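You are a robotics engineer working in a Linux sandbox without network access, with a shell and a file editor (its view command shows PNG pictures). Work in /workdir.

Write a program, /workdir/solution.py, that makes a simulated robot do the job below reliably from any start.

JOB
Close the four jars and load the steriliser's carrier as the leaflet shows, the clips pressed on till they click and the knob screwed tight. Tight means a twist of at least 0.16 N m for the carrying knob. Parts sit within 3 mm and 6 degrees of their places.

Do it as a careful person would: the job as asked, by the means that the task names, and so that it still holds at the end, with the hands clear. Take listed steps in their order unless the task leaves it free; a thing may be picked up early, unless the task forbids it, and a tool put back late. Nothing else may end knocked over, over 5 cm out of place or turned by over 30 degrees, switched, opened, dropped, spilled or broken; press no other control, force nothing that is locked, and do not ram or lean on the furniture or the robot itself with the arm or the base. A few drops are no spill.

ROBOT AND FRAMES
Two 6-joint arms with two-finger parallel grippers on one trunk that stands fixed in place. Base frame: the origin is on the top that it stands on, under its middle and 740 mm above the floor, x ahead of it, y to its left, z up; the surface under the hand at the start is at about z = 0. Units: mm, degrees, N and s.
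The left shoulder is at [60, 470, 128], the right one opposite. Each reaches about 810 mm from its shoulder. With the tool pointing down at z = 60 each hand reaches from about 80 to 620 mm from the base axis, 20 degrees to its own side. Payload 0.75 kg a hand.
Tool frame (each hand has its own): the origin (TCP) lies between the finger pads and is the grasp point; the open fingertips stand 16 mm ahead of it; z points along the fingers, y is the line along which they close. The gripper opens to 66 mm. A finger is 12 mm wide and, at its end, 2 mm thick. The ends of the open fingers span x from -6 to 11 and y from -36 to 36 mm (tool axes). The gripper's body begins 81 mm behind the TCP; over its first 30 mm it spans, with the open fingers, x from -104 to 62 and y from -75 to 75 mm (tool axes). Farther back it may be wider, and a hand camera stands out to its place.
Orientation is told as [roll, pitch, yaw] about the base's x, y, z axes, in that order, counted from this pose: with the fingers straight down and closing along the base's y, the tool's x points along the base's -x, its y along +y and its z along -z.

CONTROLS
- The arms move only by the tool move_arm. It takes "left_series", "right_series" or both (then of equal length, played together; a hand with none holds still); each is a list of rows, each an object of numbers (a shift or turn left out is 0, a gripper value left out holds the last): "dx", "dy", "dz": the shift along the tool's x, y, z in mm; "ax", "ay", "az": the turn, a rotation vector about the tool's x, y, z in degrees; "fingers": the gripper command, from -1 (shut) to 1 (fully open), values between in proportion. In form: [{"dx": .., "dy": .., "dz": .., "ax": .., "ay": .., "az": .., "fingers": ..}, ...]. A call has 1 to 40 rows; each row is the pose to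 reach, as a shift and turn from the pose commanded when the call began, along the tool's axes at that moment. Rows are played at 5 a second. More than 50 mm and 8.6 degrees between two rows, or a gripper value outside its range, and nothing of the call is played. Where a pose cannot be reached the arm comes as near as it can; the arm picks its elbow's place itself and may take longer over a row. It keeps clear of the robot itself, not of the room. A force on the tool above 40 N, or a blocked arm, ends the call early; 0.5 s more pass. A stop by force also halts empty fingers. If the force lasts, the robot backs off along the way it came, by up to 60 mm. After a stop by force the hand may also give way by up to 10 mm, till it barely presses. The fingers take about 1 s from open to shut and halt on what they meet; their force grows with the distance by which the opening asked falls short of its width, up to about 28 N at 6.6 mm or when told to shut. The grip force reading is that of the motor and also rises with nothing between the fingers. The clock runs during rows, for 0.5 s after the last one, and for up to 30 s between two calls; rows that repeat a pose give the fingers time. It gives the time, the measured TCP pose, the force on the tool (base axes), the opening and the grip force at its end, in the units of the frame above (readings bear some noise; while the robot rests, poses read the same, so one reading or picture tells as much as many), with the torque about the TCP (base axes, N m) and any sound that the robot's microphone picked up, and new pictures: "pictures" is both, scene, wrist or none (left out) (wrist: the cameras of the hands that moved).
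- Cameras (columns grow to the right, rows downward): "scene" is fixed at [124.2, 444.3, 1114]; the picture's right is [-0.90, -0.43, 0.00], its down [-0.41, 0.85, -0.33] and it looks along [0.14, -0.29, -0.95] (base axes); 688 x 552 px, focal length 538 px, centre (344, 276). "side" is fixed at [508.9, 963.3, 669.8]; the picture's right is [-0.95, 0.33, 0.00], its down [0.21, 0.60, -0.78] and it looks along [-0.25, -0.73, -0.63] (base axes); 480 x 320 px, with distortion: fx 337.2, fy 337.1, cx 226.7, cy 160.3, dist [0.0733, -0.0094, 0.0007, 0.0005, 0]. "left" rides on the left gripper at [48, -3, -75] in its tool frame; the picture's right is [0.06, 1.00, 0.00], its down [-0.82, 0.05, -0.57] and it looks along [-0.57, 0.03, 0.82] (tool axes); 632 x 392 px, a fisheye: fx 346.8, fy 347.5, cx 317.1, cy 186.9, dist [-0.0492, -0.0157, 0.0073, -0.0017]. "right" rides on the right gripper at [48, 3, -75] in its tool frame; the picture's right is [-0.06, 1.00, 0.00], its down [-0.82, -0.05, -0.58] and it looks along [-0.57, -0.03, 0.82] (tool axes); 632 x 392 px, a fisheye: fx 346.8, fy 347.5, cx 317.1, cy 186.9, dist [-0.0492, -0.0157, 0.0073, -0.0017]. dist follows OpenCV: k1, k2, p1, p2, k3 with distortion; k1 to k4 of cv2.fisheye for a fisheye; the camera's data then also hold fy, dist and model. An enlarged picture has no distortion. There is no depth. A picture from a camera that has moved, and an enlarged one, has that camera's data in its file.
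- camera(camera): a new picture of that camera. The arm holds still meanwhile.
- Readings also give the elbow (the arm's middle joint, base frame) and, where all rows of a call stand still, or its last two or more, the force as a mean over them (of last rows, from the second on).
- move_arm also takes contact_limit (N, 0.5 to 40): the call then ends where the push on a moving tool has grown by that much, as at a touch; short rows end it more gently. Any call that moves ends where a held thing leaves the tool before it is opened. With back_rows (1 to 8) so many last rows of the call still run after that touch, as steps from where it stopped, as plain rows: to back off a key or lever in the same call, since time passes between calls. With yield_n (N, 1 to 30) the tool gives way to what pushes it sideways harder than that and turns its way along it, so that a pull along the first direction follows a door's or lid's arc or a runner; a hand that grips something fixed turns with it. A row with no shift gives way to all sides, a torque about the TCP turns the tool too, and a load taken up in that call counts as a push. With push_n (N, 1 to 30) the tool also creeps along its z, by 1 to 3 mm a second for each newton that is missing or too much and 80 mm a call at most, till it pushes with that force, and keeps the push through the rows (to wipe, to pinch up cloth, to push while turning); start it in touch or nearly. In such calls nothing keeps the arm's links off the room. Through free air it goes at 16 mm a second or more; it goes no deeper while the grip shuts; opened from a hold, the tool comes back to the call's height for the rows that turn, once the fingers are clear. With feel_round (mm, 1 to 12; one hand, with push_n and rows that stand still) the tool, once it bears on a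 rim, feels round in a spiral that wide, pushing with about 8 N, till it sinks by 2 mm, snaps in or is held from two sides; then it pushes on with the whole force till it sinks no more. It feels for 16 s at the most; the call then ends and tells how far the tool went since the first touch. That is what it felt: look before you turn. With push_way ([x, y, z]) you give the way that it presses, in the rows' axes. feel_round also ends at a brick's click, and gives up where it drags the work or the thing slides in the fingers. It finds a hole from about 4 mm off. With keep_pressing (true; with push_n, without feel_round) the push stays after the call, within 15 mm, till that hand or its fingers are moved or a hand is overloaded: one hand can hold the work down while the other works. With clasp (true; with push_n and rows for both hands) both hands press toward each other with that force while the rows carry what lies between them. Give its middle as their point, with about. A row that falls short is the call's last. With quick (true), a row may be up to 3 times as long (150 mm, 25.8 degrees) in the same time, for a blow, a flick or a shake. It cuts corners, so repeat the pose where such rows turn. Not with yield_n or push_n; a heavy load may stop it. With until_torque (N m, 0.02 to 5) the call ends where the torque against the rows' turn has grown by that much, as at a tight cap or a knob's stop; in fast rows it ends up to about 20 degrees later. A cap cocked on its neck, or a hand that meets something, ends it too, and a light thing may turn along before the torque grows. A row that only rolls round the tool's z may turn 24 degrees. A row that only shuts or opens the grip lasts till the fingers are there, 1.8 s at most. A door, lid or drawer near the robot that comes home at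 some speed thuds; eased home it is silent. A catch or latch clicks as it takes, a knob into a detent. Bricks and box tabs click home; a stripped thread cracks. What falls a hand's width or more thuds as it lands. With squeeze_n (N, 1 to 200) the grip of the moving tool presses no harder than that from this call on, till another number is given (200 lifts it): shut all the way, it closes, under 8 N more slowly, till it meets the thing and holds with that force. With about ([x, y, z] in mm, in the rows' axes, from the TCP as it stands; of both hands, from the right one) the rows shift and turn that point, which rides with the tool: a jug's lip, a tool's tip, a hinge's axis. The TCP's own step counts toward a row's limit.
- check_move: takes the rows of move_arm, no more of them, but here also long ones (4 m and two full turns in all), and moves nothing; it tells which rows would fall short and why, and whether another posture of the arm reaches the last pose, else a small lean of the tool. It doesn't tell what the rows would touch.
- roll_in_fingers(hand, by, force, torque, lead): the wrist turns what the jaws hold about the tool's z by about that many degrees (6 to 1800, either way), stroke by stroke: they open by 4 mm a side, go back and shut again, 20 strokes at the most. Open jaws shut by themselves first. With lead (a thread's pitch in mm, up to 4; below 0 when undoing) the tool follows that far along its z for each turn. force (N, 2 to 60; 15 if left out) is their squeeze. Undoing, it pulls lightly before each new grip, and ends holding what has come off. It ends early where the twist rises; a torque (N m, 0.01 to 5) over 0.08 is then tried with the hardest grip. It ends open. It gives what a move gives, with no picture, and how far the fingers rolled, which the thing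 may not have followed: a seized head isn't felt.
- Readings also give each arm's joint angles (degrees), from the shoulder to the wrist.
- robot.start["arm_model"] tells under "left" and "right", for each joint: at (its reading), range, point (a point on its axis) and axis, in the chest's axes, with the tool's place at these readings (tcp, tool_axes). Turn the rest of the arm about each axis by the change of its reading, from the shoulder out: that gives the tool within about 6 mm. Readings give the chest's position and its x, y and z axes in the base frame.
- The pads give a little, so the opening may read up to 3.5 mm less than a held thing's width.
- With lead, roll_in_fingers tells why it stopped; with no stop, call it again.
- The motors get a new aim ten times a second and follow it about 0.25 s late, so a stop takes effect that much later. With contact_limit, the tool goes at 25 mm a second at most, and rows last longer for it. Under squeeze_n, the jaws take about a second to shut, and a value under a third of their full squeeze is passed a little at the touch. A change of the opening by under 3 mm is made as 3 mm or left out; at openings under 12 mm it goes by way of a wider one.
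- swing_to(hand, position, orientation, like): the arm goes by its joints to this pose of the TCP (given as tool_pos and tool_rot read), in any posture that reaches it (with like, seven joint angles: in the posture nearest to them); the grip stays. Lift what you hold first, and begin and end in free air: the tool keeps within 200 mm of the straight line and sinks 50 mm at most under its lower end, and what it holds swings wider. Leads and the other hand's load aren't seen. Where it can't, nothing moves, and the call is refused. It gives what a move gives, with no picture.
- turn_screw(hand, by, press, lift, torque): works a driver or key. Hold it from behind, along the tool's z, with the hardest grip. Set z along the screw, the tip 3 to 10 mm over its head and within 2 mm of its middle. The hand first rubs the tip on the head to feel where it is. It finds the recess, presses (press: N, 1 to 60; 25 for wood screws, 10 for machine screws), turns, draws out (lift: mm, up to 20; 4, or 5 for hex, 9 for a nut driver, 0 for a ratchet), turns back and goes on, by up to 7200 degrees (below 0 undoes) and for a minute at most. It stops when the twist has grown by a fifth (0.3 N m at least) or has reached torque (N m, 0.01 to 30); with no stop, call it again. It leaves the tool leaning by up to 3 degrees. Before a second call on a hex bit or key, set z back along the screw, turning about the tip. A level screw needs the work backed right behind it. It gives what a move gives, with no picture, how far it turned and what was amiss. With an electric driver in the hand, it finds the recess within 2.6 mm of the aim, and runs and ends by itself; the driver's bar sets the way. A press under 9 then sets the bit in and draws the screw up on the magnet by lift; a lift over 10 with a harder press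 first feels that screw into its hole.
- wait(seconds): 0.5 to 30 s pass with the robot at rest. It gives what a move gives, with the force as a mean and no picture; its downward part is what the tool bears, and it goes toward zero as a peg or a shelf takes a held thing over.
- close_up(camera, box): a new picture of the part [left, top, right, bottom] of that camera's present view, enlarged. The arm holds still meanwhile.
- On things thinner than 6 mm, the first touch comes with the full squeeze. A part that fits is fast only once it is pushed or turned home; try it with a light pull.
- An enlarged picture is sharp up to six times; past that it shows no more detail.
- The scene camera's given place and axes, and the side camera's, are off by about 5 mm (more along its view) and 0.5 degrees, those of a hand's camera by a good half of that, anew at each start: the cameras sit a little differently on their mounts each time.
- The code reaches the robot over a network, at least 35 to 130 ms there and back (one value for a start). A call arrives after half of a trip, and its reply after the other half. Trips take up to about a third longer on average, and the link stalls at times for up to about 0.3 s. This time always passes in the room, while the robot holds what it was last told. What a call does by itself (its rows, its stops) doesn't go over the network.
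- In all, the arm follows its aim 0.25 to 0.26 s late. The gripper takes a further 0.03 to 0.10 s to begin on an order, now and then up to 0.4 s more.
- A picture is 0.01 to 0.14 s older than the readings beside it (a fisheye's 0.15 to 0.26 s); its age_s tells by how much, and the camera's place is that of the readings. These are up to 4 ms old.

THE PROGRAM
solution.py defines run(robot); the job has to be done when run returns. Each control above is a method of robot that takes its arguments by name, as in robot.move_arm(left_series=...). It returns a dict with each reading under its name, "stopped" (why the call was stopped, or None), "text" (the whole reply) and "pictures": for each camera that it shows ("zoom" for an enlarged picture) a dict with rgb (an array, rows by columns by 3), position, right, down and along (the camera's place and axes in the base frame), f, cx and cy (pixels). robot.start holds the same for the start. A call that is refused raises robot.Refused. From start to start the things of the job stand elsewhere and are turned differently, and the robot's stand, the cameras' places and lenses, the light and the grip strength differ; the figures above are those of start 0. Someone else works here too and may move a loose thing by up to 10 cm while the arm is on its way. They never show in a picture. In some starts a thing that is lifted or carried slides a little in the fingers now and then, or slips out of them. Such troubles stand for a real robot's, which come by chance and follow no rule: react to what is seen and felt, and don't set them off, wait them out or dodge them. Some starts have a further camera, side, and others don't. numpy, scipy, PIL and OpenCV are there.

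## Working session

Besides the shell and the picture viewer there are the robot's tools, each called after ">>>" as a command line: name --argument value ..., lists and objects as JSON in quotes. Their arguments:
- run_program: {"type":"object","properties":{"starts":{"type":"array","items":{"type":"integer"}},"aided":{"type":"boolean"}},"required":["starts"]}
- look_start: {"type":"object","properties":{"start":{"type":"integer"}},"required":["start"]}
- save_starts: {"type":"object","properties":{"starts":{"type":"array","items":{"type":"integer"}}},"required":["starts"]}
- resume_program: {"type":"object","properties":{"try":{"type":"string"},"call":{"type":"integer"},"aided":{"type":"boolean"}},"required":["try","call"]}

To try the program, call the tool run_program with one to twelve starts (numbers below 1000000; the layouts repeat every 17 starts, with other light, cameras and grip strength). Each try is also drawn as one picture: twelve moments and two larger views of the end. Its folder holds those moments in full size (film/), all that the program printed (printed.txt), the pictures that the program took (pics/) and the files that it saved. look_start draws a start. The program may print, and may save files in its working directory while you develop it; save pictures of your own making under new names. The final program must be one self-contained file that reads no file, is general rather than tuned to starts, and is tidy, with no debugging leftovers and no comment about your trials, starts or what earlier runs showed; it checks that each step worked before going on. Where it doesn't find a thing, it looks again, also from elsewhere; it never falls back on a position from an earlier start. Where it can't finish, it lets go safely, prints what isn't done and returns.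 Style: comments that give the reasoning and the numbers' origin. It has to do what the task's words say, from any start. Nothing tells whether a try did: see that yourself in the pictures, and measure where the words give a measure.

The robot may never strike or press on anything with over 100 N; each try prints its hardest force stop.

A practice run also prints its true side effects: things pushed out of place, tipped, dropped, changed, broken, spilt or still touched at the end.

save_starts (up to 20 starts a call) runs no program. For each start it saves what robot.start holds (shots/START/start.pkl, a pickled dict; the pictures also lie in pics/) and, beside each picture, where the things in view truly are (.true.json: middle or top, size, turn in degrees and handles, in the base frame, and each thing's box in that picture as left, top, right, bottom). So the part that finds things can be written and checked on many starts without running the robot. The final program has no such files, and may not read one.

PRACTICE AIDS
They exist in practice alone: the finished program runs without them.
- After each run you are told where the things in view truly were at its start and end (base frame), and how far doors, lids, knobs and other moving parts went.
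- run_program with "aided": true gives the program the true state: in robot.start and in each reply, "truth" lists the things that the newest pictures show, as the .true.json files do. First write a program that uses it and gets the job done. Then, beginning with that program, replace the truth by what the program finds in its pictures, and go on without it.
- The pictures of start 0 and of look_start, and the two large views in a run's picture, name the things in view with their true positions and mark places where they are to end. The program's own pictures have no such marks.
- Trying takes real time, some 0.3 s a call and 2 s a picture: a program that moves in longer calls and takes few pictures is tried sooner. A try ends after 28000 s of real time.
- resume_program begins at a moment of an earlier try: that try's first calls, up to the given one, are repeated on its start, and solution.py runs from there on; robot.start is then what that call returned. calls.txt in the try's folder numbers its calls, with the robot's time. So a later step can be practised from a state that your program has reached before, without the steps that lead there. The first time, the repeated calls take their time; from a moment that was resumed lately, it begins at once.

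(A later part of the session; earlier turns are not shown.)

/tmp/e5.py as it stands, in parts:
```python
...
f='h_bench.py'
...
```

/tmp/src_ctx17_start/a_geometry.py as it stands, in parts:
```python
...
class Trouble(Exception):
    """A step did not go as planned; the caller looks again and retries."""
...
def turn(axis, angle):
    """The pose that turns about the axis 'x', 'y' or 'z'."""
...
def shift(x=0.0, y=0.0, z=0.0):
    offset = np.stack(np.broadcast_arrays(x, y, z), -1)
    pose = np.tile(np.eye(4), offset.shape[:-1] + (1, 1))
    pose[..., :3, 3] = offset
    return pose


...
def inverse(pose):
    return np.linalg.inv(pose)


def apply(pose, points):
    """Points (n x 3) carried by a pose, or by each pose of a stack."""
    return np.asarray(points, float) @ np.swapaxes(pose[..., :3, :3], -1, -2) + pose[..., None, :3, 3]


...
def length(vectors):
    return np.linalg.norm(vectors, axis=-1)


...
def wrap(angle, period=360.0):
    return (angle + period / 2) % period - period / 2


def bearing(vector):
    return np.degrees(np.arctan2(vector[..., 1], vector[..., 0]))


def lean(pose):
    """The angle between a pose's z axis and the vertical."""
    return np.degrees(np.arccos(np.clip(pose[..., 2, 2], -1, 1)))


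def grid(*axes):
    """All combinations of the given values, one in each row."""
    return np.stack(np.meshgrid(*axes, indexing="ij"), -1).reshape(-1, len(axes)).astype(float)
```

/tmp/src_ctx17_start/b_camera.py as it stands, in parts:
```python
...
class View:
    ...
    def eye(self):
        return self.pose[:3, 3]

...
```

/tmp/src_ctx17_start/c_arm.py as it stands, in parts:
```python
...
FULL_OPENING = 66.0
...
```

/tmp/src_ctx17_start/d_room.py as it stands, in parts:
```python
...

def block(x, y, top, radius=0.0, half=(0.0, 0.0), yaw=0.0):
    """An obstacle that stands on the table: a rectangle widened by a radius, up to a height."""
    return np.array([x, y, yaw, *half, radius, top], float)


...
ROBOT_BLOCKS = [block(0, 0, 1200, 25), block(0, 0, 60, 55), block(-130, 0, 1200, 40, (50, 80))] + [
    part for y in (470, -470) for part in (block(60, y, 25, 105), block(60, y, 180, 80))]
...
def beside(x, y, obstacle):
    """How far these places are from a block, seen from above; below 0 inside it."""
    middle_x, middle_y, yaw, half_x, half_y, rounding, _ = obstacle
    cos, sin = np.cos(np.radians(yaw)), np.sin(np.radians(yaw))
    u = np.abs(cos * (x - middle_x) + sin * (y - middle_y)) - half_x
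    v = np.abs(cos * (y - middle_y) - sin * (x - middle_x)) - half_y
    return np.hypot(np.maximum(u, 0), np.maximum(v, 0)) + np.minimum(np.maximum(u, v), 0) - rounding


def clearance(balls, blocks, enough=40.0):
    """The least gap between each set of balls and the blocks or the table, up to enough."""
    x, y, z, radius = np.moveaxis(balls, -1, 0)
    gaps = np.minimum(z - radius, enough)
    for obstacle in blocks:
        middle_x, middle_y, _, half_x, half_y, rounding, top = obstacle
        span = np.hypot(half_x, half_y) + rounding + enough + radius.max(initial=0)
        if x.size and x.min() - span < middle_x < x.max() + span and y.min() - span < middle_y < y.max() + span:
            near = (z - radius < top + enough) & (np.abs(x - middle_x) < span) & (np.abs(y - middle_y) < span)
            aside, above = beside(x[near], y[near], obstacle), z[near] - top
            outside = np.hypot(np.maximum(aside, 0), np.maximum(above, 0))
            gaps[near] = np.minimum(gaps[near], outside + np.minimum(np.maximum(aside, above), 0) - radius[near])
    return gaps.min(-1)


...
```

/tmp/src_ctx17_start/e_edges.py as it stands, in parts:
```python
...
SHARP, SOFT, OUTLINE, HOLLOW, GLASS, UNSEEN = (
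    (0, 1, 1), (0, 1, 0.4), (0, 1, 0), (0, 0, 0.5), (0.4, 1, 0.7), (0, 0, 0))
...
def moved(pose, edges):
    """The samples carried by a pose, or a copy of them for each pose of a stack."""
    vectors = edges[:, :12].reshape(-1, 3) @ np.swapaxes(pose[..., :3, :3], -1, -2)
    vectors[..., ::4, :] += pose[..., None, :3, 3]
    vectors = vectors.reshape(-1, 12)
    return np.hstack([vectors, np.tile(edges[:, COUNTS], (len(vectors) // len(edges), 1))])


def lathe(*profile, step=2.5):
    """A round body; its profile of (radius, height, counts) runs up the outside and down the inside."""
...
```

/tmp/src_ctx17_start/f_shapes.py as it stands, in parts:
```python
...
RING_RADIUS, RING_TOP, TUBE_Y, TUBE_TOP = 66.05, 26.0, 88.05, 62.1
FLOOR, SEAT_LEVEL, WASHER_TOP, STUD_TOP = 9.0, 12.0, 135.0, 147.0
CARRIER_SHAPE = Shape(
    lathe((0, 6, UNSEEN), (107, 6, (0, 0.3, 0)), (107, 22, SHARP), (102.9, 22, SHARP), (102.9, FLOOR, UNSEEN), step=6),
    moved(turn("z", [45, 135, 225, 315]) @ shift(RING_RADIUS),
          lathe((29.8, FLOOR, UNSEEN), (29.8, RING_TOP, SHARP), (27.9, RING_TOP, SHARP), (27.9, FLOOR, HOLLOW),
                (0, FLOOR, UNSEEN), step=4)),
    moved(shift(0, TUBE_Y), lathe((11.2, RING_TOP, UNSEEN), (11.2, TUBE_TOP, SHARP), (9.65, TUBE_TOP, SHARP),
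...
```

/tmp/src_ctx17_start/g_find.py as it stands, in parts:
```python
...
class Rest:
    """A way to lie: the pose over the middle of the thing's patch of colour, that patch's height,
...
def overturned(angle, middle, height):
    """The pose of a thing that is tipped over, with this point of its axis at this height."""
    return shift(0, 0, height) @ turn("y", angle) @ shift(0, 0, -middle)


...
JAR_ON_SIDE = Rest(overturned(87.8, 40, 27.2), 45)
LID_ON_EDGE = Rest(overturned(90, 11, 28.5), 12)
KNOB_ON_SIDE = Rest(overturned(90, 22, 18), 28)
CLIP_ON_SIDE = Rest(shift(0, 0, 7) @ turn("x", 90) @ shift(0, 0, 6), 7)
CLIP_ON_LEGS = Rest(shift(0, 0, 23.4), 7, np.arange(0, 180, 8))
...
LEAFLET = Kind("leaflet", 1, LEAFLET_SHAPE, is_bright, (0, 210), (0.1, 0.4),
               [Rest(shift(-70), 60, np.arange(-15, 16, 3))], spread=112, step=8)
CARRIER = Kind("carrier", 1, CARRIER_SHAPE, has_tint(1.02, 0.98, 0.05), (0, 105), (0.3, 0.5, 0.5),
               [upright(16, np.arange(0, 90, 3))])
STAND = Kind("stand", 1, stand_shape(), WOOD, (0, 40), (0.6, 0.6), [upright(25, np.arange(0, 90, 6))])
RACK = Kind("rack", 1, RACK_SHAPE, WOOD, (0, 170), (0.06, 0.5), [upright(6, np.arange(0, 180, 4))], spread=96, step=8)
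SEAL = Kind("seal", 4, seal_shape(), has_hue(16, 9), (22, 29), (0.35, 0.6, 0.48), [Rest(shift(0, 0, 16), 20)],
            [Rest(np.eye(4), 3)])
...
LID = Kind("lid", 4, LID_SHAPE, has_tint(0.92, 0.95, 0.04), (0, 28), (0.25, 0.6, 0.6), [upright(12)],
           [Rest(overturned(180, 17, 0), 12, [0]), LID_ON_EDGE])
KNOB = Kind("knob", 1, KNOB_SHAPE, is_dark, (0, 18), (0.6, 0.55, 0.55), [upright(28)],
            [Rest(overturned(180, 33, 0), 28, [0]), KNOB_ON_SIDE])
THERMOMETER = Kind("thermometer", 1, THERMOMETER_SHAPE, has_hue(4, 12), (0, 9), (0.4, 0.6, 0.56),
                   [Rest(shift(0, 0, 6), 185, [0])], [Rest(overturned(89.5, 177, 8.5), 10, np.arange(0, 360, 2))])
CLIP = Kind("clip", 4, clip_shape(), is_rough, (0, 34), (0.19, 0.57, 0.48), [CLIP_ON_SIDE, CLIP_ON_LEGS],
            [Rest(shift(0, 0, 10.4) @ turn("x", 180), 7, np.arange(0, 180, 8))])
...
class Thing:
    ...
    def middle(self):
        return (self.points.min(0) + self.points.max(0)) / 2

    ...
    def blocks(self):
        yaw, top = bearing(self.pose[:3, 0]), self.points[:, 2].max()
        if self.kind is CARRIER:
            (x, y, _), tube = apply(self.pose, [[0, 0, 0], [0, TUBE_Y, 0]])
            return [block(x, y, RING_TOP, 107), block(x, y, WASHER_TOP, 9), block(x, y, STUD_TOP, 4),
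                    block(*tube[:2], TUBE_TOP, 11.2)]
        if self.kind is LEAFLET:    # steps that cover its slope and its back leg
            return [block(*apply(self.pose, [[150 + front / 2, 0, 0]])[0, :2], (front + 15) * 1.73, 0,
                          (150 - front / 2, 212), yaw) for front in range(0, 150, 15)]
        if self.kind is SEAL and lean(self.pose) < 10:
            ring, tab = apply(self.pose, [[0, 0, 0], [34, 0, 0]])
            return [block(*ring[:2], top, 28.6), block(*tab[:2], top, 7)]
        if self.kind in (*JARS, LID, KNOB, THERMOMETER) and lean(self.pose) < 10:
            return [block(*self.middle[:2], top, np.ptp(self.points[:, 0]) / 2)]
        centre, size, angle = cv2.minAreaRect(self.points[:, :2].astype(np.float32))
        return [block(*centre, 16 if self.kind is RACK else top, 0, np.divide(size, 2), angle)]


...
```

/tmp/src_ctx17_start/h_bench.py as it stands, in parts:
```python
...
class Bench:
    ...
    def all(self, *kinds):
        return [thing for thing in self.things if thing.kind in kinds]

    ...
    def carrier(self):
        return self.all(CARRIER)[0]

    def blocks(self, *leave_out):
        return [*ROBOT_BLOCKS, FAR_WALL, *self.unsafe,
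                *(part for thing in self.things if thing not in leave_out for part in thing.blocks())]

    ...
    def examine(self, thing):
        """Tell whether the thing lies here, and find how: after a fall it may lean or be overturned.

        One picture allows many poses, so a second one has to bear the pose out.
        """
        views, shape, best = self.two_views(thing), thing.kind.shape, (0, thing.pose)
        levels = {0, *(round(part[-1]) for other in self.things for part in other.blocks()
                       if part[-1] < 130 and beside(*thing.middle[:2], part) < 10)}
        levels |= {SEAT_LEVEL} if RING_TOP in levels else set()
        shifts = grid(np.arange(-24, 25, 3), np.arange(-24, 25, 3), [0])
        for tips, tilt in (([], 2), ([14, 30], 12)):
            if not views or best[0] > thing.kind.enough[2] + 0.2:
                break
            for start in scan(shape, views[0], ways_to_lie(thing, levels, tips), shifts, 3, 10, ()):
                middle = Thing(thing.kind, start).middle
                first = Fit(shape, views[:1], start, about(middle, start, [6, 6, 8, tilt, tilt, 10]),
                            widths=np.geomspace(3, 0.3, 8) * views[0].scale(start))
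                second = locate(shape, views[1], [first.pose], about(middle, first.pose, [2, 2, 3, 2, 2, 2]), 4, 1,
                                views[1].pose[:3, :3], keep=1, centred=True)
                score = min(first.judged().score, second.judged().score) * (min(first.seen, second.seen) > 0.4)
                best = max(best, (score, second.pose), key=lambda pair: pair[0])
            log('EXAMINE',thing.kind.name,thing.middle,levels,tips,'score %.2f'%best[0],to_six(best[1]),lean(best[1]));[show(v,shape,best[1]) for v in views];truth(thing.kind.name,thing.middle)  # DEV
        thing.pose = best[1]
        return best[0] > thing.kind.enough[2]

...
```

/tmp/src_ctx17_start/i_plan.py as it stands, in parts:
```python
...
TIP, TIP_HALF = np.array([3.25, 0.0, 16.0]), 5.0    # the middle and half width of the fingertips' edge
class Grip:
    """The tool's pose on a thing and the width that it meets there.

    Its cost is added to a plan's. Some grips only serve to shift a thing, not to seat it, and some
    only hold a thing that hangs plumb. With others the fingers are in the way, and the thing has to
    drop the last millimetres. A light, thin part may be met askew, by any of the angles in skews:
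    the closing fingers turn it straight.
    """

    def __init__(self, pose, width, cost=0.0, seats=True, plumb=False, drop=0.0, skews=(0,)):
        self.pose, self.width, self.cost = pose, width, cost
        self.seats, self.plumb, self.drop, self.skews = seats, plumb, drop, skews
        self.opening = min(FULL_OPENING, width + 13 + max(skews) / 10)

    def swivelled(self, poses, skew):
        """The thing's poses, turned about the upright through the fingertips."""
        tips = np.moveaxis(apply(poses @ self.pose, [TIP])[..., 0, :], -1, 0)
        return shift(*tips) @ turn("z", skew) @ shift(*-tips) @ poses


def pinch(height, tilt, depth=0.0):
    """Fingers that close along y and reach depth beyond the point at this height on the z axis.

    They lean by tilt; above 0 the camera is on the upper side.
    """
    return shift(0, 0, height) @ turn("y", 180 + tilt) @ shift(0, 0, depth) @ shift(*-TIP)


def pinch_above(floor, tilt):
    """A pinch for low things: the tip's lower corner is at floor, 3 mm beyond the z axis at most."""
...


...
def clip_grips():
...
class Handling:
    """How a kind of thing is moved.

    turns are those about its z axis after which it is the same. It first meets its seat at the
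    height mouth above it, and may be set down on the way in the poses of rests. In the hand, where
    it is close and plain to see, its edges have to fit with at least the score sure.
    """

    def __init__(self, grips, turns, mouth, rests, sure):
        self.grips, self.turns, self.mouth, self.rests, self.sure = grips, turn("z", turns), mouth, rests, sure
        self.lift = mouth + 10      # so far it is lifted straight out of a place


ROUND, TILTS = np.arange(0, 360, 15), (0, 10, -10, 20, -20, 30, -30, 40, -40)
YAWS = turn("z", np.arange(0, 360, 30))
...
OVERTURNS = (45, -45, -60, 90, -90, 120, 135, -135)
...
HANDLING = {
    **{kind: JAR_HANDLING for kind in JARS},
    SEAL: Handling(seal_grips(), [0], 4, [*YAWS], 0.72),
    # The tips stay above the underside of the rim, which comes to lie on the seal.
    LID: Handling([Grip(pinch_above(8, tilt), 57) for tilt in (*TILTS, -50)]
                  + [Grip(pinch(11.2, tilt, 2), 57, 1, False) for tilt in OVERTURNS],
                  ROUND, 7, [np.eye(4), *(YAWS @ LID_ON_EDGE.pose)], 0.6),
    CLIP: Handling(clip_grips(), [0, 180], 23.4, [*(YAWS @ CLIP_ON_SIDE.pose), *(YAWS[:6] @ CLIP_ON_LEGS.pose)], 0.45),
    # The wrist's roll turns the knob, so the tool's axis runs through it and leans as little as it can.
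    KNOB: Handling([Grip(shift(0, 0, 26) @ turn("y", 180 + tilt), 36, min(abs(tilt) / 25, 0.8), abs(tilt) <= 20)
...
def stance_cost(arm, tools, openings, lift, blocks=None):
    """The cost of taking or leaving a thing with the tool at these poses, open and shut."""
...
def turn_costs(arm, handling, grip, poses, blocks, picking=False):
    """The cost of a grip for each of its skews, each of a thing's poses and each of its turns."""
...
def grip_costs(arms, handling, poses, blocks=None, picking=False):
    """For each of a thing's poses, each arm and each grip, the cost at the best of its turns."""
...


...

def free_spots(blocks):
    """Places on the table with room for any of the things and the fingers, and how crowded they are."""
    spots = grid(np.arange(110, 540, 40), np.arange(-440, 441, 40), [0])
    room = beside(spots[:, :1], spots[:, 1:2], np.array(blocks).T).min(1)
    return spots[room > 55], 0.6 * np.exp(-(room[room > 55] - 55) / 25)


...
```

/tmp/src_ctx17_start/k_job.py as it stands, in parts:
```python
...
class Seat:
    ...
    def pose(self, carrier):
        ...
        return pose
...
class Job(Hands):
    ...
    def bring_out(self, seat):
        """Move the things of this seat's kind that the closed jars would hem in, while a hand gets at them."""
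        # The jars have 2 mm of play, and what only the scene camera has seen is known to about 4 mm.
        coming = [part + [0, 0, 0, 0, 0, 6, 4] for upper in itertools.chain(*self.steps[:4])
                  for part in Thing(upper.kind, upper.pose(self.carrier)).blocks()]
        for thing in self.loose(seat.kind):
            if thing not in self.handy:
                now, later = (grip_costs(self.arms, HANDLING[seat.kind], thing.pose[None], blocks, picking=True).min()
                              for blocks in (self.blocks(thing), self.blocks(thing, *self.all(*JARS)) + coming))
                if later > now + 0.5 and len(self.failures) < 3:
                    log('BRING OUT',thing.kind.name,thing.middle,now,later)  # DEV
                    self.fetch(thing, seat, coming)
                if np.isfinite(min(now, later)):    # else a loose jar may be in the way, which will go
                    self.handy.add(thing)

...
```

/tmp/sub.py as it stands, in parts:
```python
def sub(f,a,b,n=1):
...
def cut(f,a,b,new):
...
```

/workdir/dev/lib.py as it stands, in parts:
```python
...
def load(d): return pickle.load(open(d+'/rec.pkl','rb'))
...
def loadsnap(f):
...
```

```bash
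cd /workdir; python3 - <<'E'
exec(open('dev/sub.py').read())
sub('d_room.py','''def block(x, y, top, radius=0.0, half=(0.0, 0.0), yaw=0.0):
    """An obstacle that stands on the table: a rectangle widened by a radius, up to a height."""
    return np.array([x, y, yaw, *half, radius, top], float)
''','''def block(x, y, top, radius=0.0, half=(0.0, 0.0), yaw=0.0, wall=np.inf):
    """An obstacle that stands on the table: a rectangle widened by a radius, up to a height.

    With a wall of finite thickness it is hollow.
    """
    return np.array([x, y, yaw, *half, radius, wall, top], float)
''')
sub('d_room.py','''    middle_x, middle_y, yaw, half_x, half_y, rounding, _ = obstacle''','''    middle_x, middle_y, yaw, half_x, half_y, rounding, wall, _ = obstacle''')
sub('d_room.py','''    return np.hypot(np.maximum(u, 0), np.maximum(v, 0)) + np.minimum(np.maximum(u, v), 0) - rounding
''','''    outside = np.hypot(np.maximum(u, 0), np.maximum(v, 0)) + np.minimum(np.maximum(u, v), 0) - rounding
    return np.maximum(outside, -outside - wall)
''')
sub('d_room.py','''half_y, rounding, top = obstacle''','''half_y, rounding, _, top = obstacle''')
sub('k_job.py','part + [0, 0, 0, 0, 0, 6, 4]','part + block(0, 0, 4, 6)')
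sub('g_find.py','''            (x, y, _), tube = apply(self.pose, [[0, 0, 0], [0, TUBE_Y, 0]])
            return [block(x, y, RING_TOP, 107), block(x, y, WASHER_TOP, 9), block(x, y, STUD_TOP, 4),
                    block(*tube[:2], TUBE_TOP, 11.2)]''','''            (x, y, _), tube = apply(self.pose, [[0, 0, 0], [0, TUBE_Y, 0]])
            return [block(x, y, FLOOR, 107), block(x, y, RIM_TOP, 107, wall=4.1), block(*tube[:2], TUBE_TOP, 11.2),
                    block(x, y, WASHER_TOP, 9), block(x, y, STUD_TOP, 4),
                    *(block(*ring[:2, 3], RING_TOP, 29.8, wall=1.9) for ring in self.pose @ RINGS)]''')
sub('f_shapes.py','''FLOOR, SEAT_LEVEL, WASHER_TOP, STUD_TOP = 9.0, 12.0, 135.0, 147.0
''','''FLOOR, SEAT_LEVEL, RIM_TOP, WASHER_TOP, STUD_TOP = 9.0, 12.0, 22.0, 135.0, 147.0
RINGS = turn("z", [45, 135, 225, 315]) @ shift(RING_RADIUS)
''')
sub('f_shapes.py','''(107, 22, SHARP), (102.9, 22, SHARP), (102.9, FLOOR, UNSEEN), step=6),
    moved(turn("z", [45, 135, 225, 315]) @ shift(RING_RADIUS),
          lathe((29.8, FLOOR, UNSEEN), (29.8, RING_TOP, SHARP), (27.9, RING_TOP, SHARP), (27.9, FLOOR, HOLLOW),
                (0, FLOOR, UNSEEN), step=4)),''','''(107, RIM_TOP, SHARP), (102.9, RIM_TOP, SHARP),
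          (102.9, FLOOR, UNSEEN), step=6),
    moved(RINGS, lathe((29.8, FLOOR, UNSEEN), (29.8, RING_TOP, SHARP), (27.9, RING_TOP, SHARP), (27.9, FLOOR, HOLLOW),
                       (0, FLOOR, UNSEEN), step=4)),''')
sub('h_bench.py','''        levels = {0, *(round(part[-1]) for other in self.things for part in other.blocks()
                       if part[-1] < 130 and beside(*thing.middle[:2], part) < 10)}
        levels |= {SEAT_LEVEL} if RING_TOP in levels else set()
''','''        levels = {0, *(6 * round(part[-1] / 6) for other in self.things for part in other.blocks()
                       if part[-1] < 130 and beside(*thing.middle[:2], part) < 10)}
''')
E
python3 /tmp/t26.py 2>&1 | head -7
cat > /tmp/t28.py <<'E'
exec(open('/workdir/dev/lib.py').read())
job=loadsnap('runs/041_start275/s0654.snap')
print(job.carrier.pose[:2,3],bearing(job.carrier.pose[:3,0]))
for t in job.all(LID): print(t.middle,lean(t.pose),apply(inverse(job.carrier.pose),[t.middle]))
t=[t for t in job.all(LID) if lean(t.pose)>90][0]
h=HANDLING[LID]
c=grip_costs(job.arms,h,t.pose[None],job.blocks(t),True)[0];print(c)
G=[Grip(turn('x',180)@pinch_above(-16,k),57) for k in (0,15,-15,30,-30,45,-45)]+[Grip(turn('x',180)@pinch_above(-6.4,k),35) for k in (0,15,-15,30,-30,45,-45)]
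for R in (ROUND,np.arange(0,360,5)):
  print(grip_costs(job.arms,Handling(G,R,7,[],0),t.pose[None],job.blocks(t),True)[0])
E
python3 /tmp/t28.py
```

```text
141 [563.91 -12.6    7.01] []
179 [563.91 -12.6    7.01] []
210 [563.91 -12.6    7.01] []
247 [563.91 -12.6    7.01] []
316 [563.91 -12.6    7.01] []
940 [563.91 -12.6    7.01] []
[(0, 22, np.float64(0.66)), (0, 23, np.float64(1.29)), (0, 27, np.float64(0.91)), (0, 29, np.float64(0.93)), (1, 4, np.float64(1.09)), (1, 5, np.float64(1.27)), (1, 6, np.float64(0.37)), (1, 7, np.float64(0.72)), (1, 23, np.float64(1.78))]
[334.58  90.48] -88.23884741776756
[289.79  40.91  95.11] 0.024580372668172132 [[ 48.18 -46.29  95.11]]
[380.67 138.22  95.24] 0.04684259091086784 [[-46.3   47.53  95.24]]
[285.37 134.94  95.19] 0.0313431931228324 [[-45.95 -47.82  95.19]]
[332.57 171.38  24.87] 167.4645769777796 [[-80.92   0.47  24.87]]
[[inf inf inf inf inf inf inf inf inf inf inf inf inf inf inf inf inf inf]
 [inf inf inf inf inf inf inf inf inf inf inf inf inf inf inf inf inf inf]]
[[ inf  inf  inf  inf  inf  inf  inf  inf  inf  inf  inf  inf 0.56 0.61]
 [ inf  inf  inf  inf  inf  inf  inf  inf  inf  inf  inf  inf  inf  inf]]
[[ inf  inf  inf  inf  inf 0.52 0.56  inf  inf  inf  inf  inf 0.49 0.52]
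 [ inf  inf  inf  inf  inf  inf  inf  inf  inf  inf  inf  inf  inf  inf]]
```

```bash
cd /workdir; cat > /tmp/t29.py <<'E'
exec(open('/workdir/dev/lib.py').read())
for s in (141,316):
    job=loadsnap(f'runs/041_start272/s{s:04d}.snap')
    t=min(job.all(CLIP),key=lambda t:length(t.middle-[560,-15,0]))
    h=HANDLING[CLIP];blocks=job.blocks(t)
    for arm in job.arms:
      for gi,g in enumerate(h.grips):
        P=grid(np.arange(-30,31,5),np.arange(-10,11,5),np.arange(-20,21,10))
        for tt in h.turns:
            tool=shift(0,0,2.5)@t.pose@tt@g.pose
            if lean(tool)<110: continue
            tip=apply(tool,[TIP])[0]
            tools=shift(*tip)@turn('z',P[:,0])@shift(*-tip)@tool@shift(*TIP)@turn('y',P[:,1])@turn('x',P[:,2])@shift(*-TIP)
            c=stance_cost(arm,tools,(g.opening,g.width),h.lift,blocks)
            ok=np.isfinite(c)
            if ok.any(): print(s,arm.side,gi,ok.sum(),P[ok][np.argsort(np.abs(P[ok]).sum(1))[:4]].tolist())
E
python3 /tmp/t29.py
```

```text
141 right 6 1 [[-30.0, 5.0, 0.0]]
316 left 22 2 [[-30.0, -5.0, 10.0], [-20.0, -10.0, 20.0]]
316 left 23 3 [[-20.0, 0.0, 20.0], [-30.0, -5.0, 10.0], [-20.0, -5.0, 20.0]]
316 left 32 25 [[5.0, 0.0, 20.0], [5.0, -5.0, 20.0], [5.0, 5.0, 20.0], [10.0, 0.0, 20.0]]
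316 left 33 15 [[5.0, -10.0, 20.0], [10.0, -5.0, 20.0], [10.0, -10.0, 20.0], [15.0, -5.0, 20.0]]
316 left 35 28 [[5.0, 0.0, -20.0], [5.0, -5.0, -20.0], [5.0, 5.0, -20.0], [10.0, 0.0, -20.0]]
316 left 36 36 [[5.0, 5.0, -20.0], [10.0, 0.0, -20.0], [10.0, -5.0, -20.0], [5.0, 10.0, -20.0]]
316 left 37 27 [[10.0, 0.0, -20.0], [10.0, 5.0, -20.0], [15.0, 0.0, -20.0], [25.0, 0.0, -10.0]]
```

```bash
cd /workdir; cat > /tmp/t30.py <<'E'
import pickle,glob,numpy as np,os
n=0
for d in sorted(glob.glob('runs/03[3-9]_*')+glob.glob('runs/04*')):
    if not os.path.exists(d+'/rec.pkl'): continue
    st,calls,S=pickle.load(open(d+'/rec.pkl','rb'))
    if st['t']>1 or not st.get('truth'): continue
    n+=1
    pos={}
    for t in st['truth']: pos.setdefault(t['name'],[]).append(np.array(t['centre']))
    grips=[];done=set();hands=[]
    for i,(name,k,r) in enumerate(calls):
        if not isinstance(r,dict): continue
        if 't' in r:
            tt=r['t']
            for side in('left','right'):
                rows=k.get(side+'_series')
                if rows and rows[-1].get('fingers')==-1 and r[side+'_grip_width']>1: grips.append(np.array(r[side+'_tool_pos']))
        T=r.get('truth') or []
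        for t in T:
            c=np.array(t['centre']);P=pos.get(t['name'])
            if P is None or c[2]>60 and 'carrier' not in t['name'] and 'therm' not in t['name']: continue
            dd=[np.linalg.norm((c-p)[:2]) for p in P];j=int(np.argmin(dd))
            if 30<dd[j]<110 and (t['name'],j) not in done and abs(c[2]-P[j][2])<3:
                if not any(np.linalg.norm((g-P[j])[:2])<45 for g in grips) or 'carrier' in t['name']:
                    if 'clip' in t['name'] and any(np.linalg.norm(np.array(u['centre'])-P[j])<5 for u in T): continue
                    done.add((t['name'],j));print(d[5:],i,'t',tt,t['name'],P[j][:2],'->',c[:2],round(dd[j]),'grips so far',len(grips))
print(n)
E
python3 /tmp/t30.py
```

```text
033_start107 183 t 293.0 bean jar [351. 425.] -> [385. 511.] 92 grips so far 3
033_start109 98 t 219.7 mirabelle jar [465. 499.] -> [510. 469.] 54 grips so far 0
035_start107 161 t 270.6 bean jar [351. 425.] -> [284. 413.] 68 grips so far 2
036_start204 164 t 286.5 bean jar [488. 333.] -> [451. 381.] 61 grips so far 2
037_start223 127 t 298.6 spring clip [581. -42.] -> [639. -34.] 59 grips so far 0
037_start225 141 t 275.7 cherry jar [141. 320.] -> [123. 264.] 59 grips so far 1
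038_start232 1007 t 1623.4 preserving thermometer [ 581. -211.] -> [ 656. -265.] 92 grips so far 30
038_start235 1035 t 1622.9 jar carrier [327.  -4.] -> [310. -37.] 37 grips so far 30
038_start235 1044 t 1637.2 preserving thermometer [ 347. -280.] -> [ 390. -357.] 88 grips so far 30
038_start236 1015 t 1730.3 preserving thermometer [ 542. -304.] -> [ 527. -407.] 104 grips so far 30
038_start238 134 t 289.9 mirabelle jar [474. 588.] -> [407. 591.] 67 grips so far 1
038_start240 97 t 227.8 spring clip [581. -41.] -> [604. -94.] 58 grips so far 0
038_start241 96 t 234.6 damson jar [410. 491.] -> [359. 420.] 87 grips so far 0
039_start247 480 t 794.6 glass lid [526. 462.] -> [554. 530.] 74 grips so far 12
039_start249 571 t 882.2 glass lid [351. 435.] -> [320. 483.] 57 grips so far 15
039_start251 576 t 905.9 spring clip [600.  12.] -> [539. -26.] 72 grips so far 13
039_start252 31 t 61.6 jar carrier [327.  -4.] -> [260.  14.] 69 grips so far 0
039_start253 125 t 285.3 bean jar [223. -35.] -> [149.  11.] 87 grips so far 1
039_start257 227 t 428.5 bean jar [203.  -9.] -> [213.  91.] 100 grips so far 4
040_start259 243 t 412.6 damson jar [642. -10.] -> [679. -44.] 50 grips so far 5
040_start263 96 t 232.5 mirabelle jar [449. 602.] -> [390. 545.] 82 grips so far 0
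040_start265 28 t 53.9 jar carrier [340.   0.] -> [333.  63.] 63 grips so far 0
040_start266 94 t 212.5 bean jar [325. 102.] -> [352. 166.] 69 grips so far 0
040_start267 24 t 45.9 jar carrier [343.  39.] -> [280. 110.] 95 grips so far 0
040_start268 133 t 273.9 mirabelle jar [128. 240.] -> [192. 315.] 99 grips so far 1
041_start272 31 t 60.4 jar carrier [374.  45.] -> [412. -41.] 94 grips so far 0
041_start273 198 t 364.8 mirabelle jar [262. 522.] -> [239. 443.] 82 grips so far 3
041_start280 91 t 217.7 mirabelle jar [449. 602.] -> [511. 580.] 66 grips so far 0
75
```

```bash
cd /workdir; grep -n "skew\|picking\|swivelled" src/*.py | grep -v askew | cut -c1-200; sed -n 30,121p src/a_geometry.py
```

```text
src/i_plan.py:17:    def __init__(self, pose, width, cost=0.0, seats=True, plumb=False, drop=0.0, skews=(0,)):
src/i_plan.py:19:        self.seats, self.plumb, self.drop, self.skews = seats, plumb, drop, skews
src/i_plan.py:20:        self.opening = min(FULL_OPENING, width + 13 + max(skews) / 10)
src/i_plan.py:22:    def swivelled(self, poses, skew):
src/i_plan.py:25:        return shift(*tips) @ turn("z", skew) @ shift(*-tips) @ poses
src/i_plan.py:66:        grips += [Grip(tip @ side @ pinch(0, tilt), 26.2, 0.2, tilt >= -20, skews=(0, 10, -10))
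src/i_plan.py:68:    tilts, skews = (0, 15, -15, 30, -30, 42, -45, -52), (0, 15, -15, 30, -30)
src/i_plan.py:70:    grips += [Grip(pinch_above(2, tilt), 14, skews=skews if abs(tilt) > 40 else (0,)) for tilt in tilts]
src/i_plan.py:73:    grips += [Grip(lying @ shift(0, -5.2) @ side @ pinch_above(-5, tilt), 10.4, 0, False, skews=skews)
src/i_plan.py:75:    grips += [Grip(lying @ shift(x, 13) @ turn("z", 90) @ side @ pinch_above(-5, way * tilt), 3.5, 0.6, False, skews=skews)
src/i_plan.py:149:def turn_costs(arm, handling, grip, poses, blocks, picking=False):
src/i_plan.py:150:    """The cost of a grip for each of its skews, each of a thing's poses and each of its turns."""
src/i_plan.py:152:    poses = shift(0, 0, 2.5 * picking) @ poses      # a measured pose may have the thing sunk into the table
src/i_plan.py:153:    return np.array([stance_cost(arm, grip.swivelled(poses[:, None] @ handling.turns, skew) @ grip.pose,
src/i_plan.py:154:                                 (grip.opening, grip.width), handling.lift, blocks) + cost + abs(skew) / 40
src/i_plan.py:155:                     for skew in (grip.skews if picking else [0])])
src/i_plan.py:158:def grip_costs(arms, handling, poses, blocks=None, picking=False):
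src/i_plan.py:160:    return np.moveaxis([[turn_costs(arm, handling, grip, poses, blocks, picking).min((0, 2))
src/i_plan.py:164:def best_turn(arm, thing, grip, pose, blocks, picking=False):
src/i_plan.py:165:    """Of the poses in which the thing is the same, the one that suits the arm best, and the skew."""
src/i_plan.py:167:    costs = turn_costs(arm, handling, grip, pose[None], blocks, picking)[:, 0]
src/i_plan.py:170:    skew, best = np.unravel_index(costs.argmin(), costs.shape)
src/i_plan.py:171:    return pose @ handling.turns[best], grip.skews[skew]
src/i_plan.py:191:    costs = np.vstack([grip_costs(arms, handling, poses[:1], blocks, picking=True),
src/j_hands.py:226:        thing.pose, skew = best_turn(arm, thing, grip, thing.pose, blocks, picking=True)
src/j_hands.py:227:        thing.pose = self.look_at(arm, thing, grip.swivelled(thing.pose, skew) @ grip.pose, 14)
src/j_hands.py:228:        tool = grip.swivelled(thing.pose, skew) @ grip.pose
src/j_hands.py:245:        log('gripped',arm.opening,arm.reply[arm.side+'_finger_force'],'skew',skew)  # DEV
src/k_job.py:139:                now, later = (grip_costs(self.arms, HANDLING[seat.kind], thing.pose[None], blocks, picking=True).min()
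        self.thing = thing


# ---------------------------------------------------------------------------------------------
# Geometry
# ---------------------------------------------------------------------------------------------

UP = np.array([0.0, 0.0, 1.0])


def turn(axis, angle):
    """The pose that turns about the axis 'x', 'y' or 'z'."""
    angle = np.radians(angle)
    i, j = {"x": (1, 2), "y": (2, 0), "z": (0, 1)}[axis]
    pose = np.tile(np.eye(4), np.shape(angle) + (1, 1))
    pose[..., i, i] = pose[..., j, j] = np.cos(angle)
    pose[..., j, i] = np.sin(angle)
    pose[..., i, j] = -np.sin(angle)
    return pose


def shift(x=0.0, y=0.0, z=0.0):
    offset = np.stack(np.broadcast_arrays(x, y, z), -1)
    pose = np.tile(np.eye(4), offset.shape[:-1] + (1, 1))
    pose[..., :3, 3] = offset
    return pose


def to_pose(six):
    """The pose of a shift and a rotation vector, six numbers in all."""
    six = np.asarray(six, float)
    pose = shift(six[..., 0], six[..., 1], six[..., 2])
    turns = Rotation.from_rotvec(np.radians(six[..., 3:]).reshape(-1, 3)).as_matrix()
    pose[..., :3, :3] = turns.reshape(six.shape[:-1] + (3, 3))
    return pose


def to_six(pose):
    turns = Rotation.from_matrix(pose[..., :3, :3].reshape(-1, 3, 3)).as_rotvec(degrees=True)
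    return np.concatenate([pose[..., :3, 3], turns.reshape(pose.shape[:-2] + (3,))], -1)


def inverse(pose):
    return np.linalg.inv(pose)


def apply(pose, points):
    """Points (n x 3) carried by a pose, or by each pose of a stack."""
    return np.asarray(points, float) @ np.swapaxes(pose[..., :3, :3], -1, -2) + pose[..., None, :3, 3]


def nudge(pose, six):
    """The pose shifted along, and turned in place about, the axes of its parent frame."""
    step = to_pose(six)
    moved = step @ pose
    moved[..., :3, 3] = pose[..., :3, 3] + step[..., :3, 3]
    return moved


def gap(pose, start):
    """The six numbers with which nudge() takes start to pose."""
    step = pose @ inverse(start)
    step[..., :3, 3] = pose[..., :3, 3] - start[..., :3, 3]
    return to_six(step)


def length(vectors):
    return np.linalg.norm(vectors, axis=-1)


def unit(vectors):
    return vectors / (length(vectors)[..., None] + 1e-12)


def wrap(angle, period=360.0):
    return (angle + period / 2) % period - period / 2


def bearing(vector):
    return np.degrees(np.arctan2(vector[..., 1], vector[..., 0]))


def lean(pose):
    """The angle between a pose's z axis and the vertical."""
    return np.degrees(np.arccos(np.clip(pose[..., 2, 2], -1, 1)))


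def grid(*axes):
    """All combinations of the given values, one in each row."""
    return np.stack(np.meshgrid(*axes, indexing="ij"), -1).reshape(-1, len(axes)).astype(float)
```

```bash
cd /workdir; python3 - <<'E'
exec(open('dev/sub.py').read())
cut('i_plan.py','''    drop the last millimetres. A light''','def pinch(height','''    drop the last millimetres. A light, thin part may be met askew, by any of the angles in skews:
    the closing fingers turn it straight.
    """

    def __init__(self, pose, width, cost=0.0, seats=True, plumb=False, drop=0.0, skews=(0,)):
        self.pose, self.width, self.cost = pose, width, cost
        self.seats, self.plumb, self.drop, self.skews = seats, plumb, drop, grid(skews, [0])
        self.opening = min(FULL_OPENING, width + 13 + max(skews) / 10)

    def tool(self, poses, skews):
        """The tool's poses on the thing, turned about the fingertips: round the upright, and sideways."""
        yaw, roll = np.moveaxis(skews, -1, 0)
        tools = poses @ self.pose @ shift(*TIP) @ turn("x", roll) @ shift(*-TIP)
        x, y, _ = np.moveaxis(apply(tools, [TIP])[..., 0, :], -1, 0)
        dip = np.abs(tools - poses @ self.pose)[..., 2, 1] * self.opening / 2     # of the lower finger
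        return shift(x, y, dip / 2) @ turn("z", yaw) @ shift(-x, -y) @ tools


''')
cut('i_plan.py','def turn_costs(','def free_spots(','''def turn_costs(arm, handling, grip, poses, blocks, skews=None):
    """The cost of a grip for each skew, each of a thing's poses and each of its turns.

    Skews are for picking up. Then the pose is a measured one, which may be sunk 2.5 mm into the table.
    """
    cost = np.where(grip.plumb & (lean(poses) > 15), np.inf, grip.cost / 2)[:, None]
    poses, skews = (poses, np.zeros((1, 2))) if skews is None else (shift(0, 0, 2.5) @ poses, skews)
    tools = grip.tool(poses[:, None] @ handling.turns, skews[:, None, None])
    return (stance_cost(arm, tools, (grip.opening, grip.width), handling.lift, blocks) + cost
            + (np.abs(skews) @ [1 / 40, 1 / 10])[:, None, None])


def grip_costs(arms, handling, poses, blocks=None):
    """For each of a thing's poses, each arm and each grip, the cost at the best of its turns."""
    return np.moveaxis([[turn_costs(arm, handling, grip, poses, blocks).min((0, 2))
                         for grip in handling.grips] for arm in arms], 2, 0)


def picking_costs(arms, thing, blocks):
    """For each arm and grip the cost of picking the thing up; in a cramped place, with more skews."""
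    handling = HANDLING[thing.kind]
    for cramped in (False, True):
        costs = np.array([[turn_costs(arm, handling, grip, thing.pose[None], blocks, handling.skews(grip, cramped)).min()
                           for grip in handling.grips] for arm in arms])
        if np.isfinite(costs).any():
            break
    return costs + cramped


def best_turn(arm, thing, grip, pose, blocks, picking=False):
    """Of the poses in which the thing is the same, the one that suits the arm best, and the skew."""
    handling = HANDLING[thing.kind]
    for skews in [handling.skews(grip, cramped) for cramped in (False, True)] if picking else [None]:
        costs = turn_costs(arm, handling, grip, pose[None], blocks, skews)[:, 0]
        if np.isfinite(costs.min()):
            skew, best = np.unravel_index(costs.argmin(), costs.shape)
            return pose @ handling.turns[best], skews[skew] if picking else None
    raise Trouble(f"the {arm.side} hand has no room for the {thing.kind.name}")


''')
sub('i_plan.py','''    costs = np.vstack([grip_costs(arms, handling, poses[:1], blocks, picking=True),
                       1.5 * grip_costs(arms, handling, poses[1:], seat_blocks)])''','''    costs = np.array([picking_costs(arms, thing, blocks), *1.5 * grip_costs(arms, handling, poses[1:], seat_blocks)])''')
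sub('i_plan.py','''    it is close and plain to see, its edges have to fit with at least the score sure.
    """

    def __init__(self, grips, turns, mouth, rests, sure):
        self.grips, self.turns, self.mouth, self.rests, self.sure = grips, turn("z", turns), mouth, rests, sure
        self.lift = mouth + 10      # so far it is lifted straight out of a place
''','''    it is close and plain to see, its edges have to fit with at least the score sure. Where it is
    cramped, the fingers may lean sideways by one of rolls, and tip it as they close.
    """

    def __init__(self, grips, turns, mouth, rests, sure, rolls=(0,)):
        self.grips, self.turns, self.mouth, self.rests, self.sure = grips, turn("z", turns), mouth, rests, sure
        self.lift = mouth + 10      # so far it is lifted straight out of a place
        self.leeway = grid([0, -5, 5], rolls)

    def skews(self, grip, cramped):
        return (grip.skews[:, None] + self.leeway).reshape(-1, 2) if cramped else grip.skews
''')
sub('i_plan.py','''    CLIP: Handling(clip_grips(), [0, 180], 23.4, [*(YAWS @ CLIP_ON_SIDE.pose), *(YAWS[:6] @ CLIP_ON_LEGS.pose)], 0.45),''',
'''    CLIP: Handling(clip_grips(), [0, 180], 23.4, [*(YAWS @ CLIP_ON_SIDE.pose), *(YAWS[:6] @ CLIP_ON_LEGS.pose)],
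                   0.45, (0, -10, 10, -20, 20)),''')
sub('j_hands.py','grip.swivelled(thing.pose, skew) @ grip.pose','grip.tool(thing.pose, skew)',0)
sub('k_job.py','''(grip_costs(self.arms, HANDLING[seat.kind], thing.pose[None], blocks, picking=True).min()
''','''(picking_costs(self.arms, thing, blocks).min()
''')
E
cat > /tmp/t31.py <<'E'
exec(open('/workdir/dev/lib.py').read())
for s in (141,179,210,247,316,940):
    job=loadsnap(f'runs/041_start272/s{s:04d}.snap')
    t=min(job.all(CLIP),key=lambda t:length(t.middle-[560,-15,0]))
    t0=time.time();c=picking_costs(job.arms,t,job.blocks(t))
    print(s,round(time.time()-t0,1),[(a,g,float(round(c[a,g],2))) for a,g in np.argwhere(np.isfinite(c)).tolist()])
    for a,g in np.argwhere(np.isfinite(c))[:3]: print('   ',best_turn(job.arms[a],t,HANDLING[CLIP].grips[g],t.pose,job.blocks(t),True)[1])
E
python3 /tmp/t31.py
```

```text
141 1.7 []
179 1.7 []
210 1.7 []
247 1.6 [(0, 23, 3.99), (0, 32, 3.53), (0, 35, 3.59), (0, 36, 3.59), (0, 37, 3.18)]
    [-30.  10.]
    [25. 10.]
    [ 30. -10.]
316 1.7 [(0, 23, 3.99), (0, 32, 3.53), (0, 35, 3.59), (0, 36, 3.59), (0, 37, 3.18)]
    [-30.  10.]
    [25. 10.]
    [ 30. -10.]
940 2.1 [(0, 32, 4.06), (0, 33, 3.59), (0, 35, 4.08), (0, 36, 3.6), (0, 37, 3.18)]
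    [ 5. 20.]
    [25. 10.]
    [  5. -20.]
```

```bash
cd /workdir; python3 - <<'E'
exec(open('dev/sub.py').read())
sub('i_plan.py','''    # The tips stay above the underside of the rim, which comes to lie on the seal.
    LID: Handling([Grip(pinch_above(8, tilt), 57) for tilt in (*TILTS, -50)]
                  + [Grip(pinch(11.2, tilt, 2), 57, 1, False) for tilt in OVERTURNS],
                  ROUND, 7, [np.eye(4), *(YAWS @ LID_ON_EDGE.pose)], 0.6),''','''    # The tips stay above the underside of the rim, which comes to lie on the seal. An overturned lid
    # that has no room round it is taken by its spigot.
    LID: Handling([Grip(pinch_above(8, tilt), 57) for tilt in (*TILTS, -50)]
                  + [Grip(pinch(11.2, tilt, 2), 57, 1, False) for tilt in OVERTURNS]
                  + [Grip(turn("x", 180) @ pinch_above(-6.4, tilt), 35, 1.5, False) for tilt in (0, 25, -25, 45, -45)],
                  ROUND, 7, [np.eye(4), LID_OVERTURNED.pose, *(YAWS @ LID_ON_EDGE.pose)], 0.6),''')
sub('g_find.py','''LID_ON_EDGE = Rest(overturned(90, 11, 28.5), 12)
''','''LID_ON_EDGE, LID_OVERTURNED = Rest(overturned(90, 11, 28.5), 12), Rest(overturned(180, 17, 0), 12, [0])
''')
sub('g_find.py','''           [Rest(overturned(180, 17, 0), 12, [0]), LID_ON_EDGE])''','''           [LID_OVERTURNED, LID_ON_EDGE])''')
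E
cat > /tmp/t32.py <<'E'
exec(open('/workdir/dev/lib.py').read())
def log(*a): pass
from multiprocessing import Pool
if len(sys.argv)>1: exec(open(sys.argv[1]).read())
first={}
for r in sorted(glob.glob('runs/039_*')+glob.glob('runs/04[01]_*'))[::-1]:
    s=sorted(glob.glob(r+'/s*.snap'))
    n=int(r.split('start')[1])
    if s and int(s[0][-9:-5])<110 and n%17 not in first: first[n%17]=s[0]
def one(lay):
    job=loadsnap(first[lay]);out=[];C=job.carrier.pose;rng=np.random.default_rng(lay)
    fixed=[*ROBOT_BLOCKS,*(p for t in job.all(CARRIER,LEAFLET,STAND,RACK,THERMOMETER) for p in t.blocks())]
    def seated(k): return [p for st in job.steps[:k] for s in st for p in Thing(s.kind,s.pose(job.carrier)).blocks()]
    for w in (0,180,270):
        W=C@turn('z',w);face=wrap(bearing(W[:3,0]))
        spin=lambda:turn('z',rng.uniform(0,360))
        cases=[('lid up',LID,3,W@shift(rng.uniform(75,85),0,17)@turn('y',rng.uniform(-8,8))@spin()),
               ('lid down',LID,3,W@shift(rng.uniform(79,85),0,33)@turn('y',180-rng.uniform(0,14))@spin()),
               ('seal',SEAL,2,W@shift(rng.uniform(75,90),0,24)@turn('y',rng.uniform(-15,8))@turn('z',rng.uniform(-80,80))),
               ('clip side',CLIP,4,W@shift(rng.uniform(80,95),0,22)@turn('z',rng.choice([90,-90])+rng.uniform(-20,20))@CLIP_ON_SIDE.pose),
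               ('clip radial',CLIP,4,W@shift(rng.uniform(70,85),0,16)@turn('y',-15)@turn('z',rng.choice([0,180])+rng.uniform(-10,10))@CLIP_ON_SIDE.pose),
               ('knob up',KNOB,4,W@shift(rng.uniform(68,86),0,9)@spin()),
               ('knob side',KNOB,4,W@shift(rng.uniform(72,84),0,9)@spin()@KNOB_ON_SIDE.pose)]
        for name,kind,k,p in cases:
            out.append((name,lay,round(face),picking_costs(job.arms,Thing(kind,p),fixed+seated(k)).min()))
    return out
with Pool(2) as Pl: R=sum(Pl.map(one,sorted(first),1),[])
for name in dict.fromkeys(r[0] for r in R):
    S=[r for r in R if r[0]==name]
    print(name,*['%s %d/%d'%(t,sum(np.isfinite(r[3]) for r in S if f(r[2])),sum(1 for r in S if f(r[2]))) for t,f in (('far',lambda a:abs(a)<45),('side',lambda a:45<=abs(a)<135),('near',lambda a:abs(a)>=135))])
E
time python3 /tmp/t32.py
```

```text
lid up far 0/2 side 19/32 near 9/17
lid down far 1/2 side 31/32 near 16/17
seal far 2/2 side 32/32 near 17/17
clip side far 2/2 side 32/32 near 17/17
clip radial far 2/2 side 32/32 near 17/17
knob up far 1/2 side 20/32 near 10/17
knob side far 0/2 side 3/32 near 4/17
real	4m5.678s
user	7m39.113s
sys	0m2.341s
```

```bash
cd /workdir; cat > /tmp/t33.py <<'E'
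src=open('/tmp/t32.py').read();exec(src[:src.index('def one')].replace("if len(sys.argv)>1: exec(open(sys.argv[1]).read())",""))
V={'lid':[(f,t,d) for f in (8,11) for t in (20,30,40,50,60,-20,-30,-40,-50,-60) for d in (0,5)]}
def G(f,t,d): return Grip(shift(np.sign(t)*d)@pinch_above(f,t),57)
V['knob']=[(f,t,d) for f in (22,27) for t in (20,30,40,50,60,-20,-30,-40,-50,-60) for d in (0,3)]
def one(lay):
    job=loadsnap(first[lay]);out=[];C=job.carrier.pose;rng=np.random.default_rng(lay)
    fixed=[*ROBOT_BLOCKS,*(p for t in job.all(CARRIER,LEAFLET,STAND,RACK,THERMOMETER) for p in t.blocks())]
    def seated(k): return [p for st in job.steps[:k] for s in st for p in Thing(s.kind,s.pose(job.carrier)).blocks()]
    for w in (0,180,270):
        W=C@turn('z',w);face=wrap(bearing(W[:3,0]))
        spin=lambda:turn('z',rng.uniform(0,360))
        p=W@shift(rng.uniform(75,85),0,17)@turn('y',rng.uniform(-8,8))@spin()
        h=Handling([G(*v) for v in V['lid']],np.arange(0,360,5),7,[],0)
        out.append(np.isfinite(grip_costs(job.arms,h,shift(0,0,2.5)@p[None],fixed+seated(3))[0]).any(0))
    return out
print(apply(G(8,40,5).pose,[TIP,TIP-[0,0,50]]))
with Pool(2) as Pl: R=np.array(sum(Pl.map(one,sorted(first),1),[]))
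print(R.shape,R.any(1).sum());print([(v,int(n)) for v,n in zip(V['lid'],R.sum(0))])
left=np.ones(len(R),bool)
for _ in range(5):
    b=R[left].sum(0).argmax();print(V['lid'][b],R[left][:,b].sum());left&=~R[:,b]
E
time python3 /tmp/t33.py
```

```text
[[ 3.47  0.   11.21]
 [35.61  0.   49.52]]
(51, 40) 45
[((8, 20, 0), 11), ((8, 20, 5), 24), ((8, 30, 0), 17), ((8, 30, 5), 30), ((8, 40, 0), 18), ((8, 40, 5), 36), ((8, 50, 0), 14), ((8, 50, 5), 33), ((8, 60, 0), 1), ((8, 60, 5), 9), ((8, -20, 0), 9), ((8, -20, 5), 21), ((8, -30, 0), 17), ((8, -30, 5), 30), ((8, -40, 0), 19), ((8, -40, 5), 36), ((8, -50, 0), 19), ((8, -50, 5), 41), ((8, -60, 0), 20), ((8, -60, 5), 42), ((11, 20, 0), 11), ((11, 20, 5), 23), ((11, 30, 0), 16), ((11, 30, 5), 30), ((11, 40, 0), 18), ((11, 40, 5), 34), ((11, 50, 0), 17), ((11, 50, 5), 35), ((11, 60, 0), 3), ((11, 60, 5), 13), ((11, -20, 0), 10), ((11, -20, 5), 20), ((11, -30, 0), 16), ((11, -30, 5), 30), ((11, -40, 0), 19), ((11, -40, 5), 34), ((11, -50, 0), 19), ((11, -50, 5), 40), ((11, -60, 0), 20), ((11, -60, 5), 42)]
(8, -60, 5) 42
(8, -20, 0) 2
(8, 50, 5) 1
(8, 20, 0) 0
(8, 20, 0) 0
real	1m27.012s
user	2m41.871s
sys	0m1.638s
```

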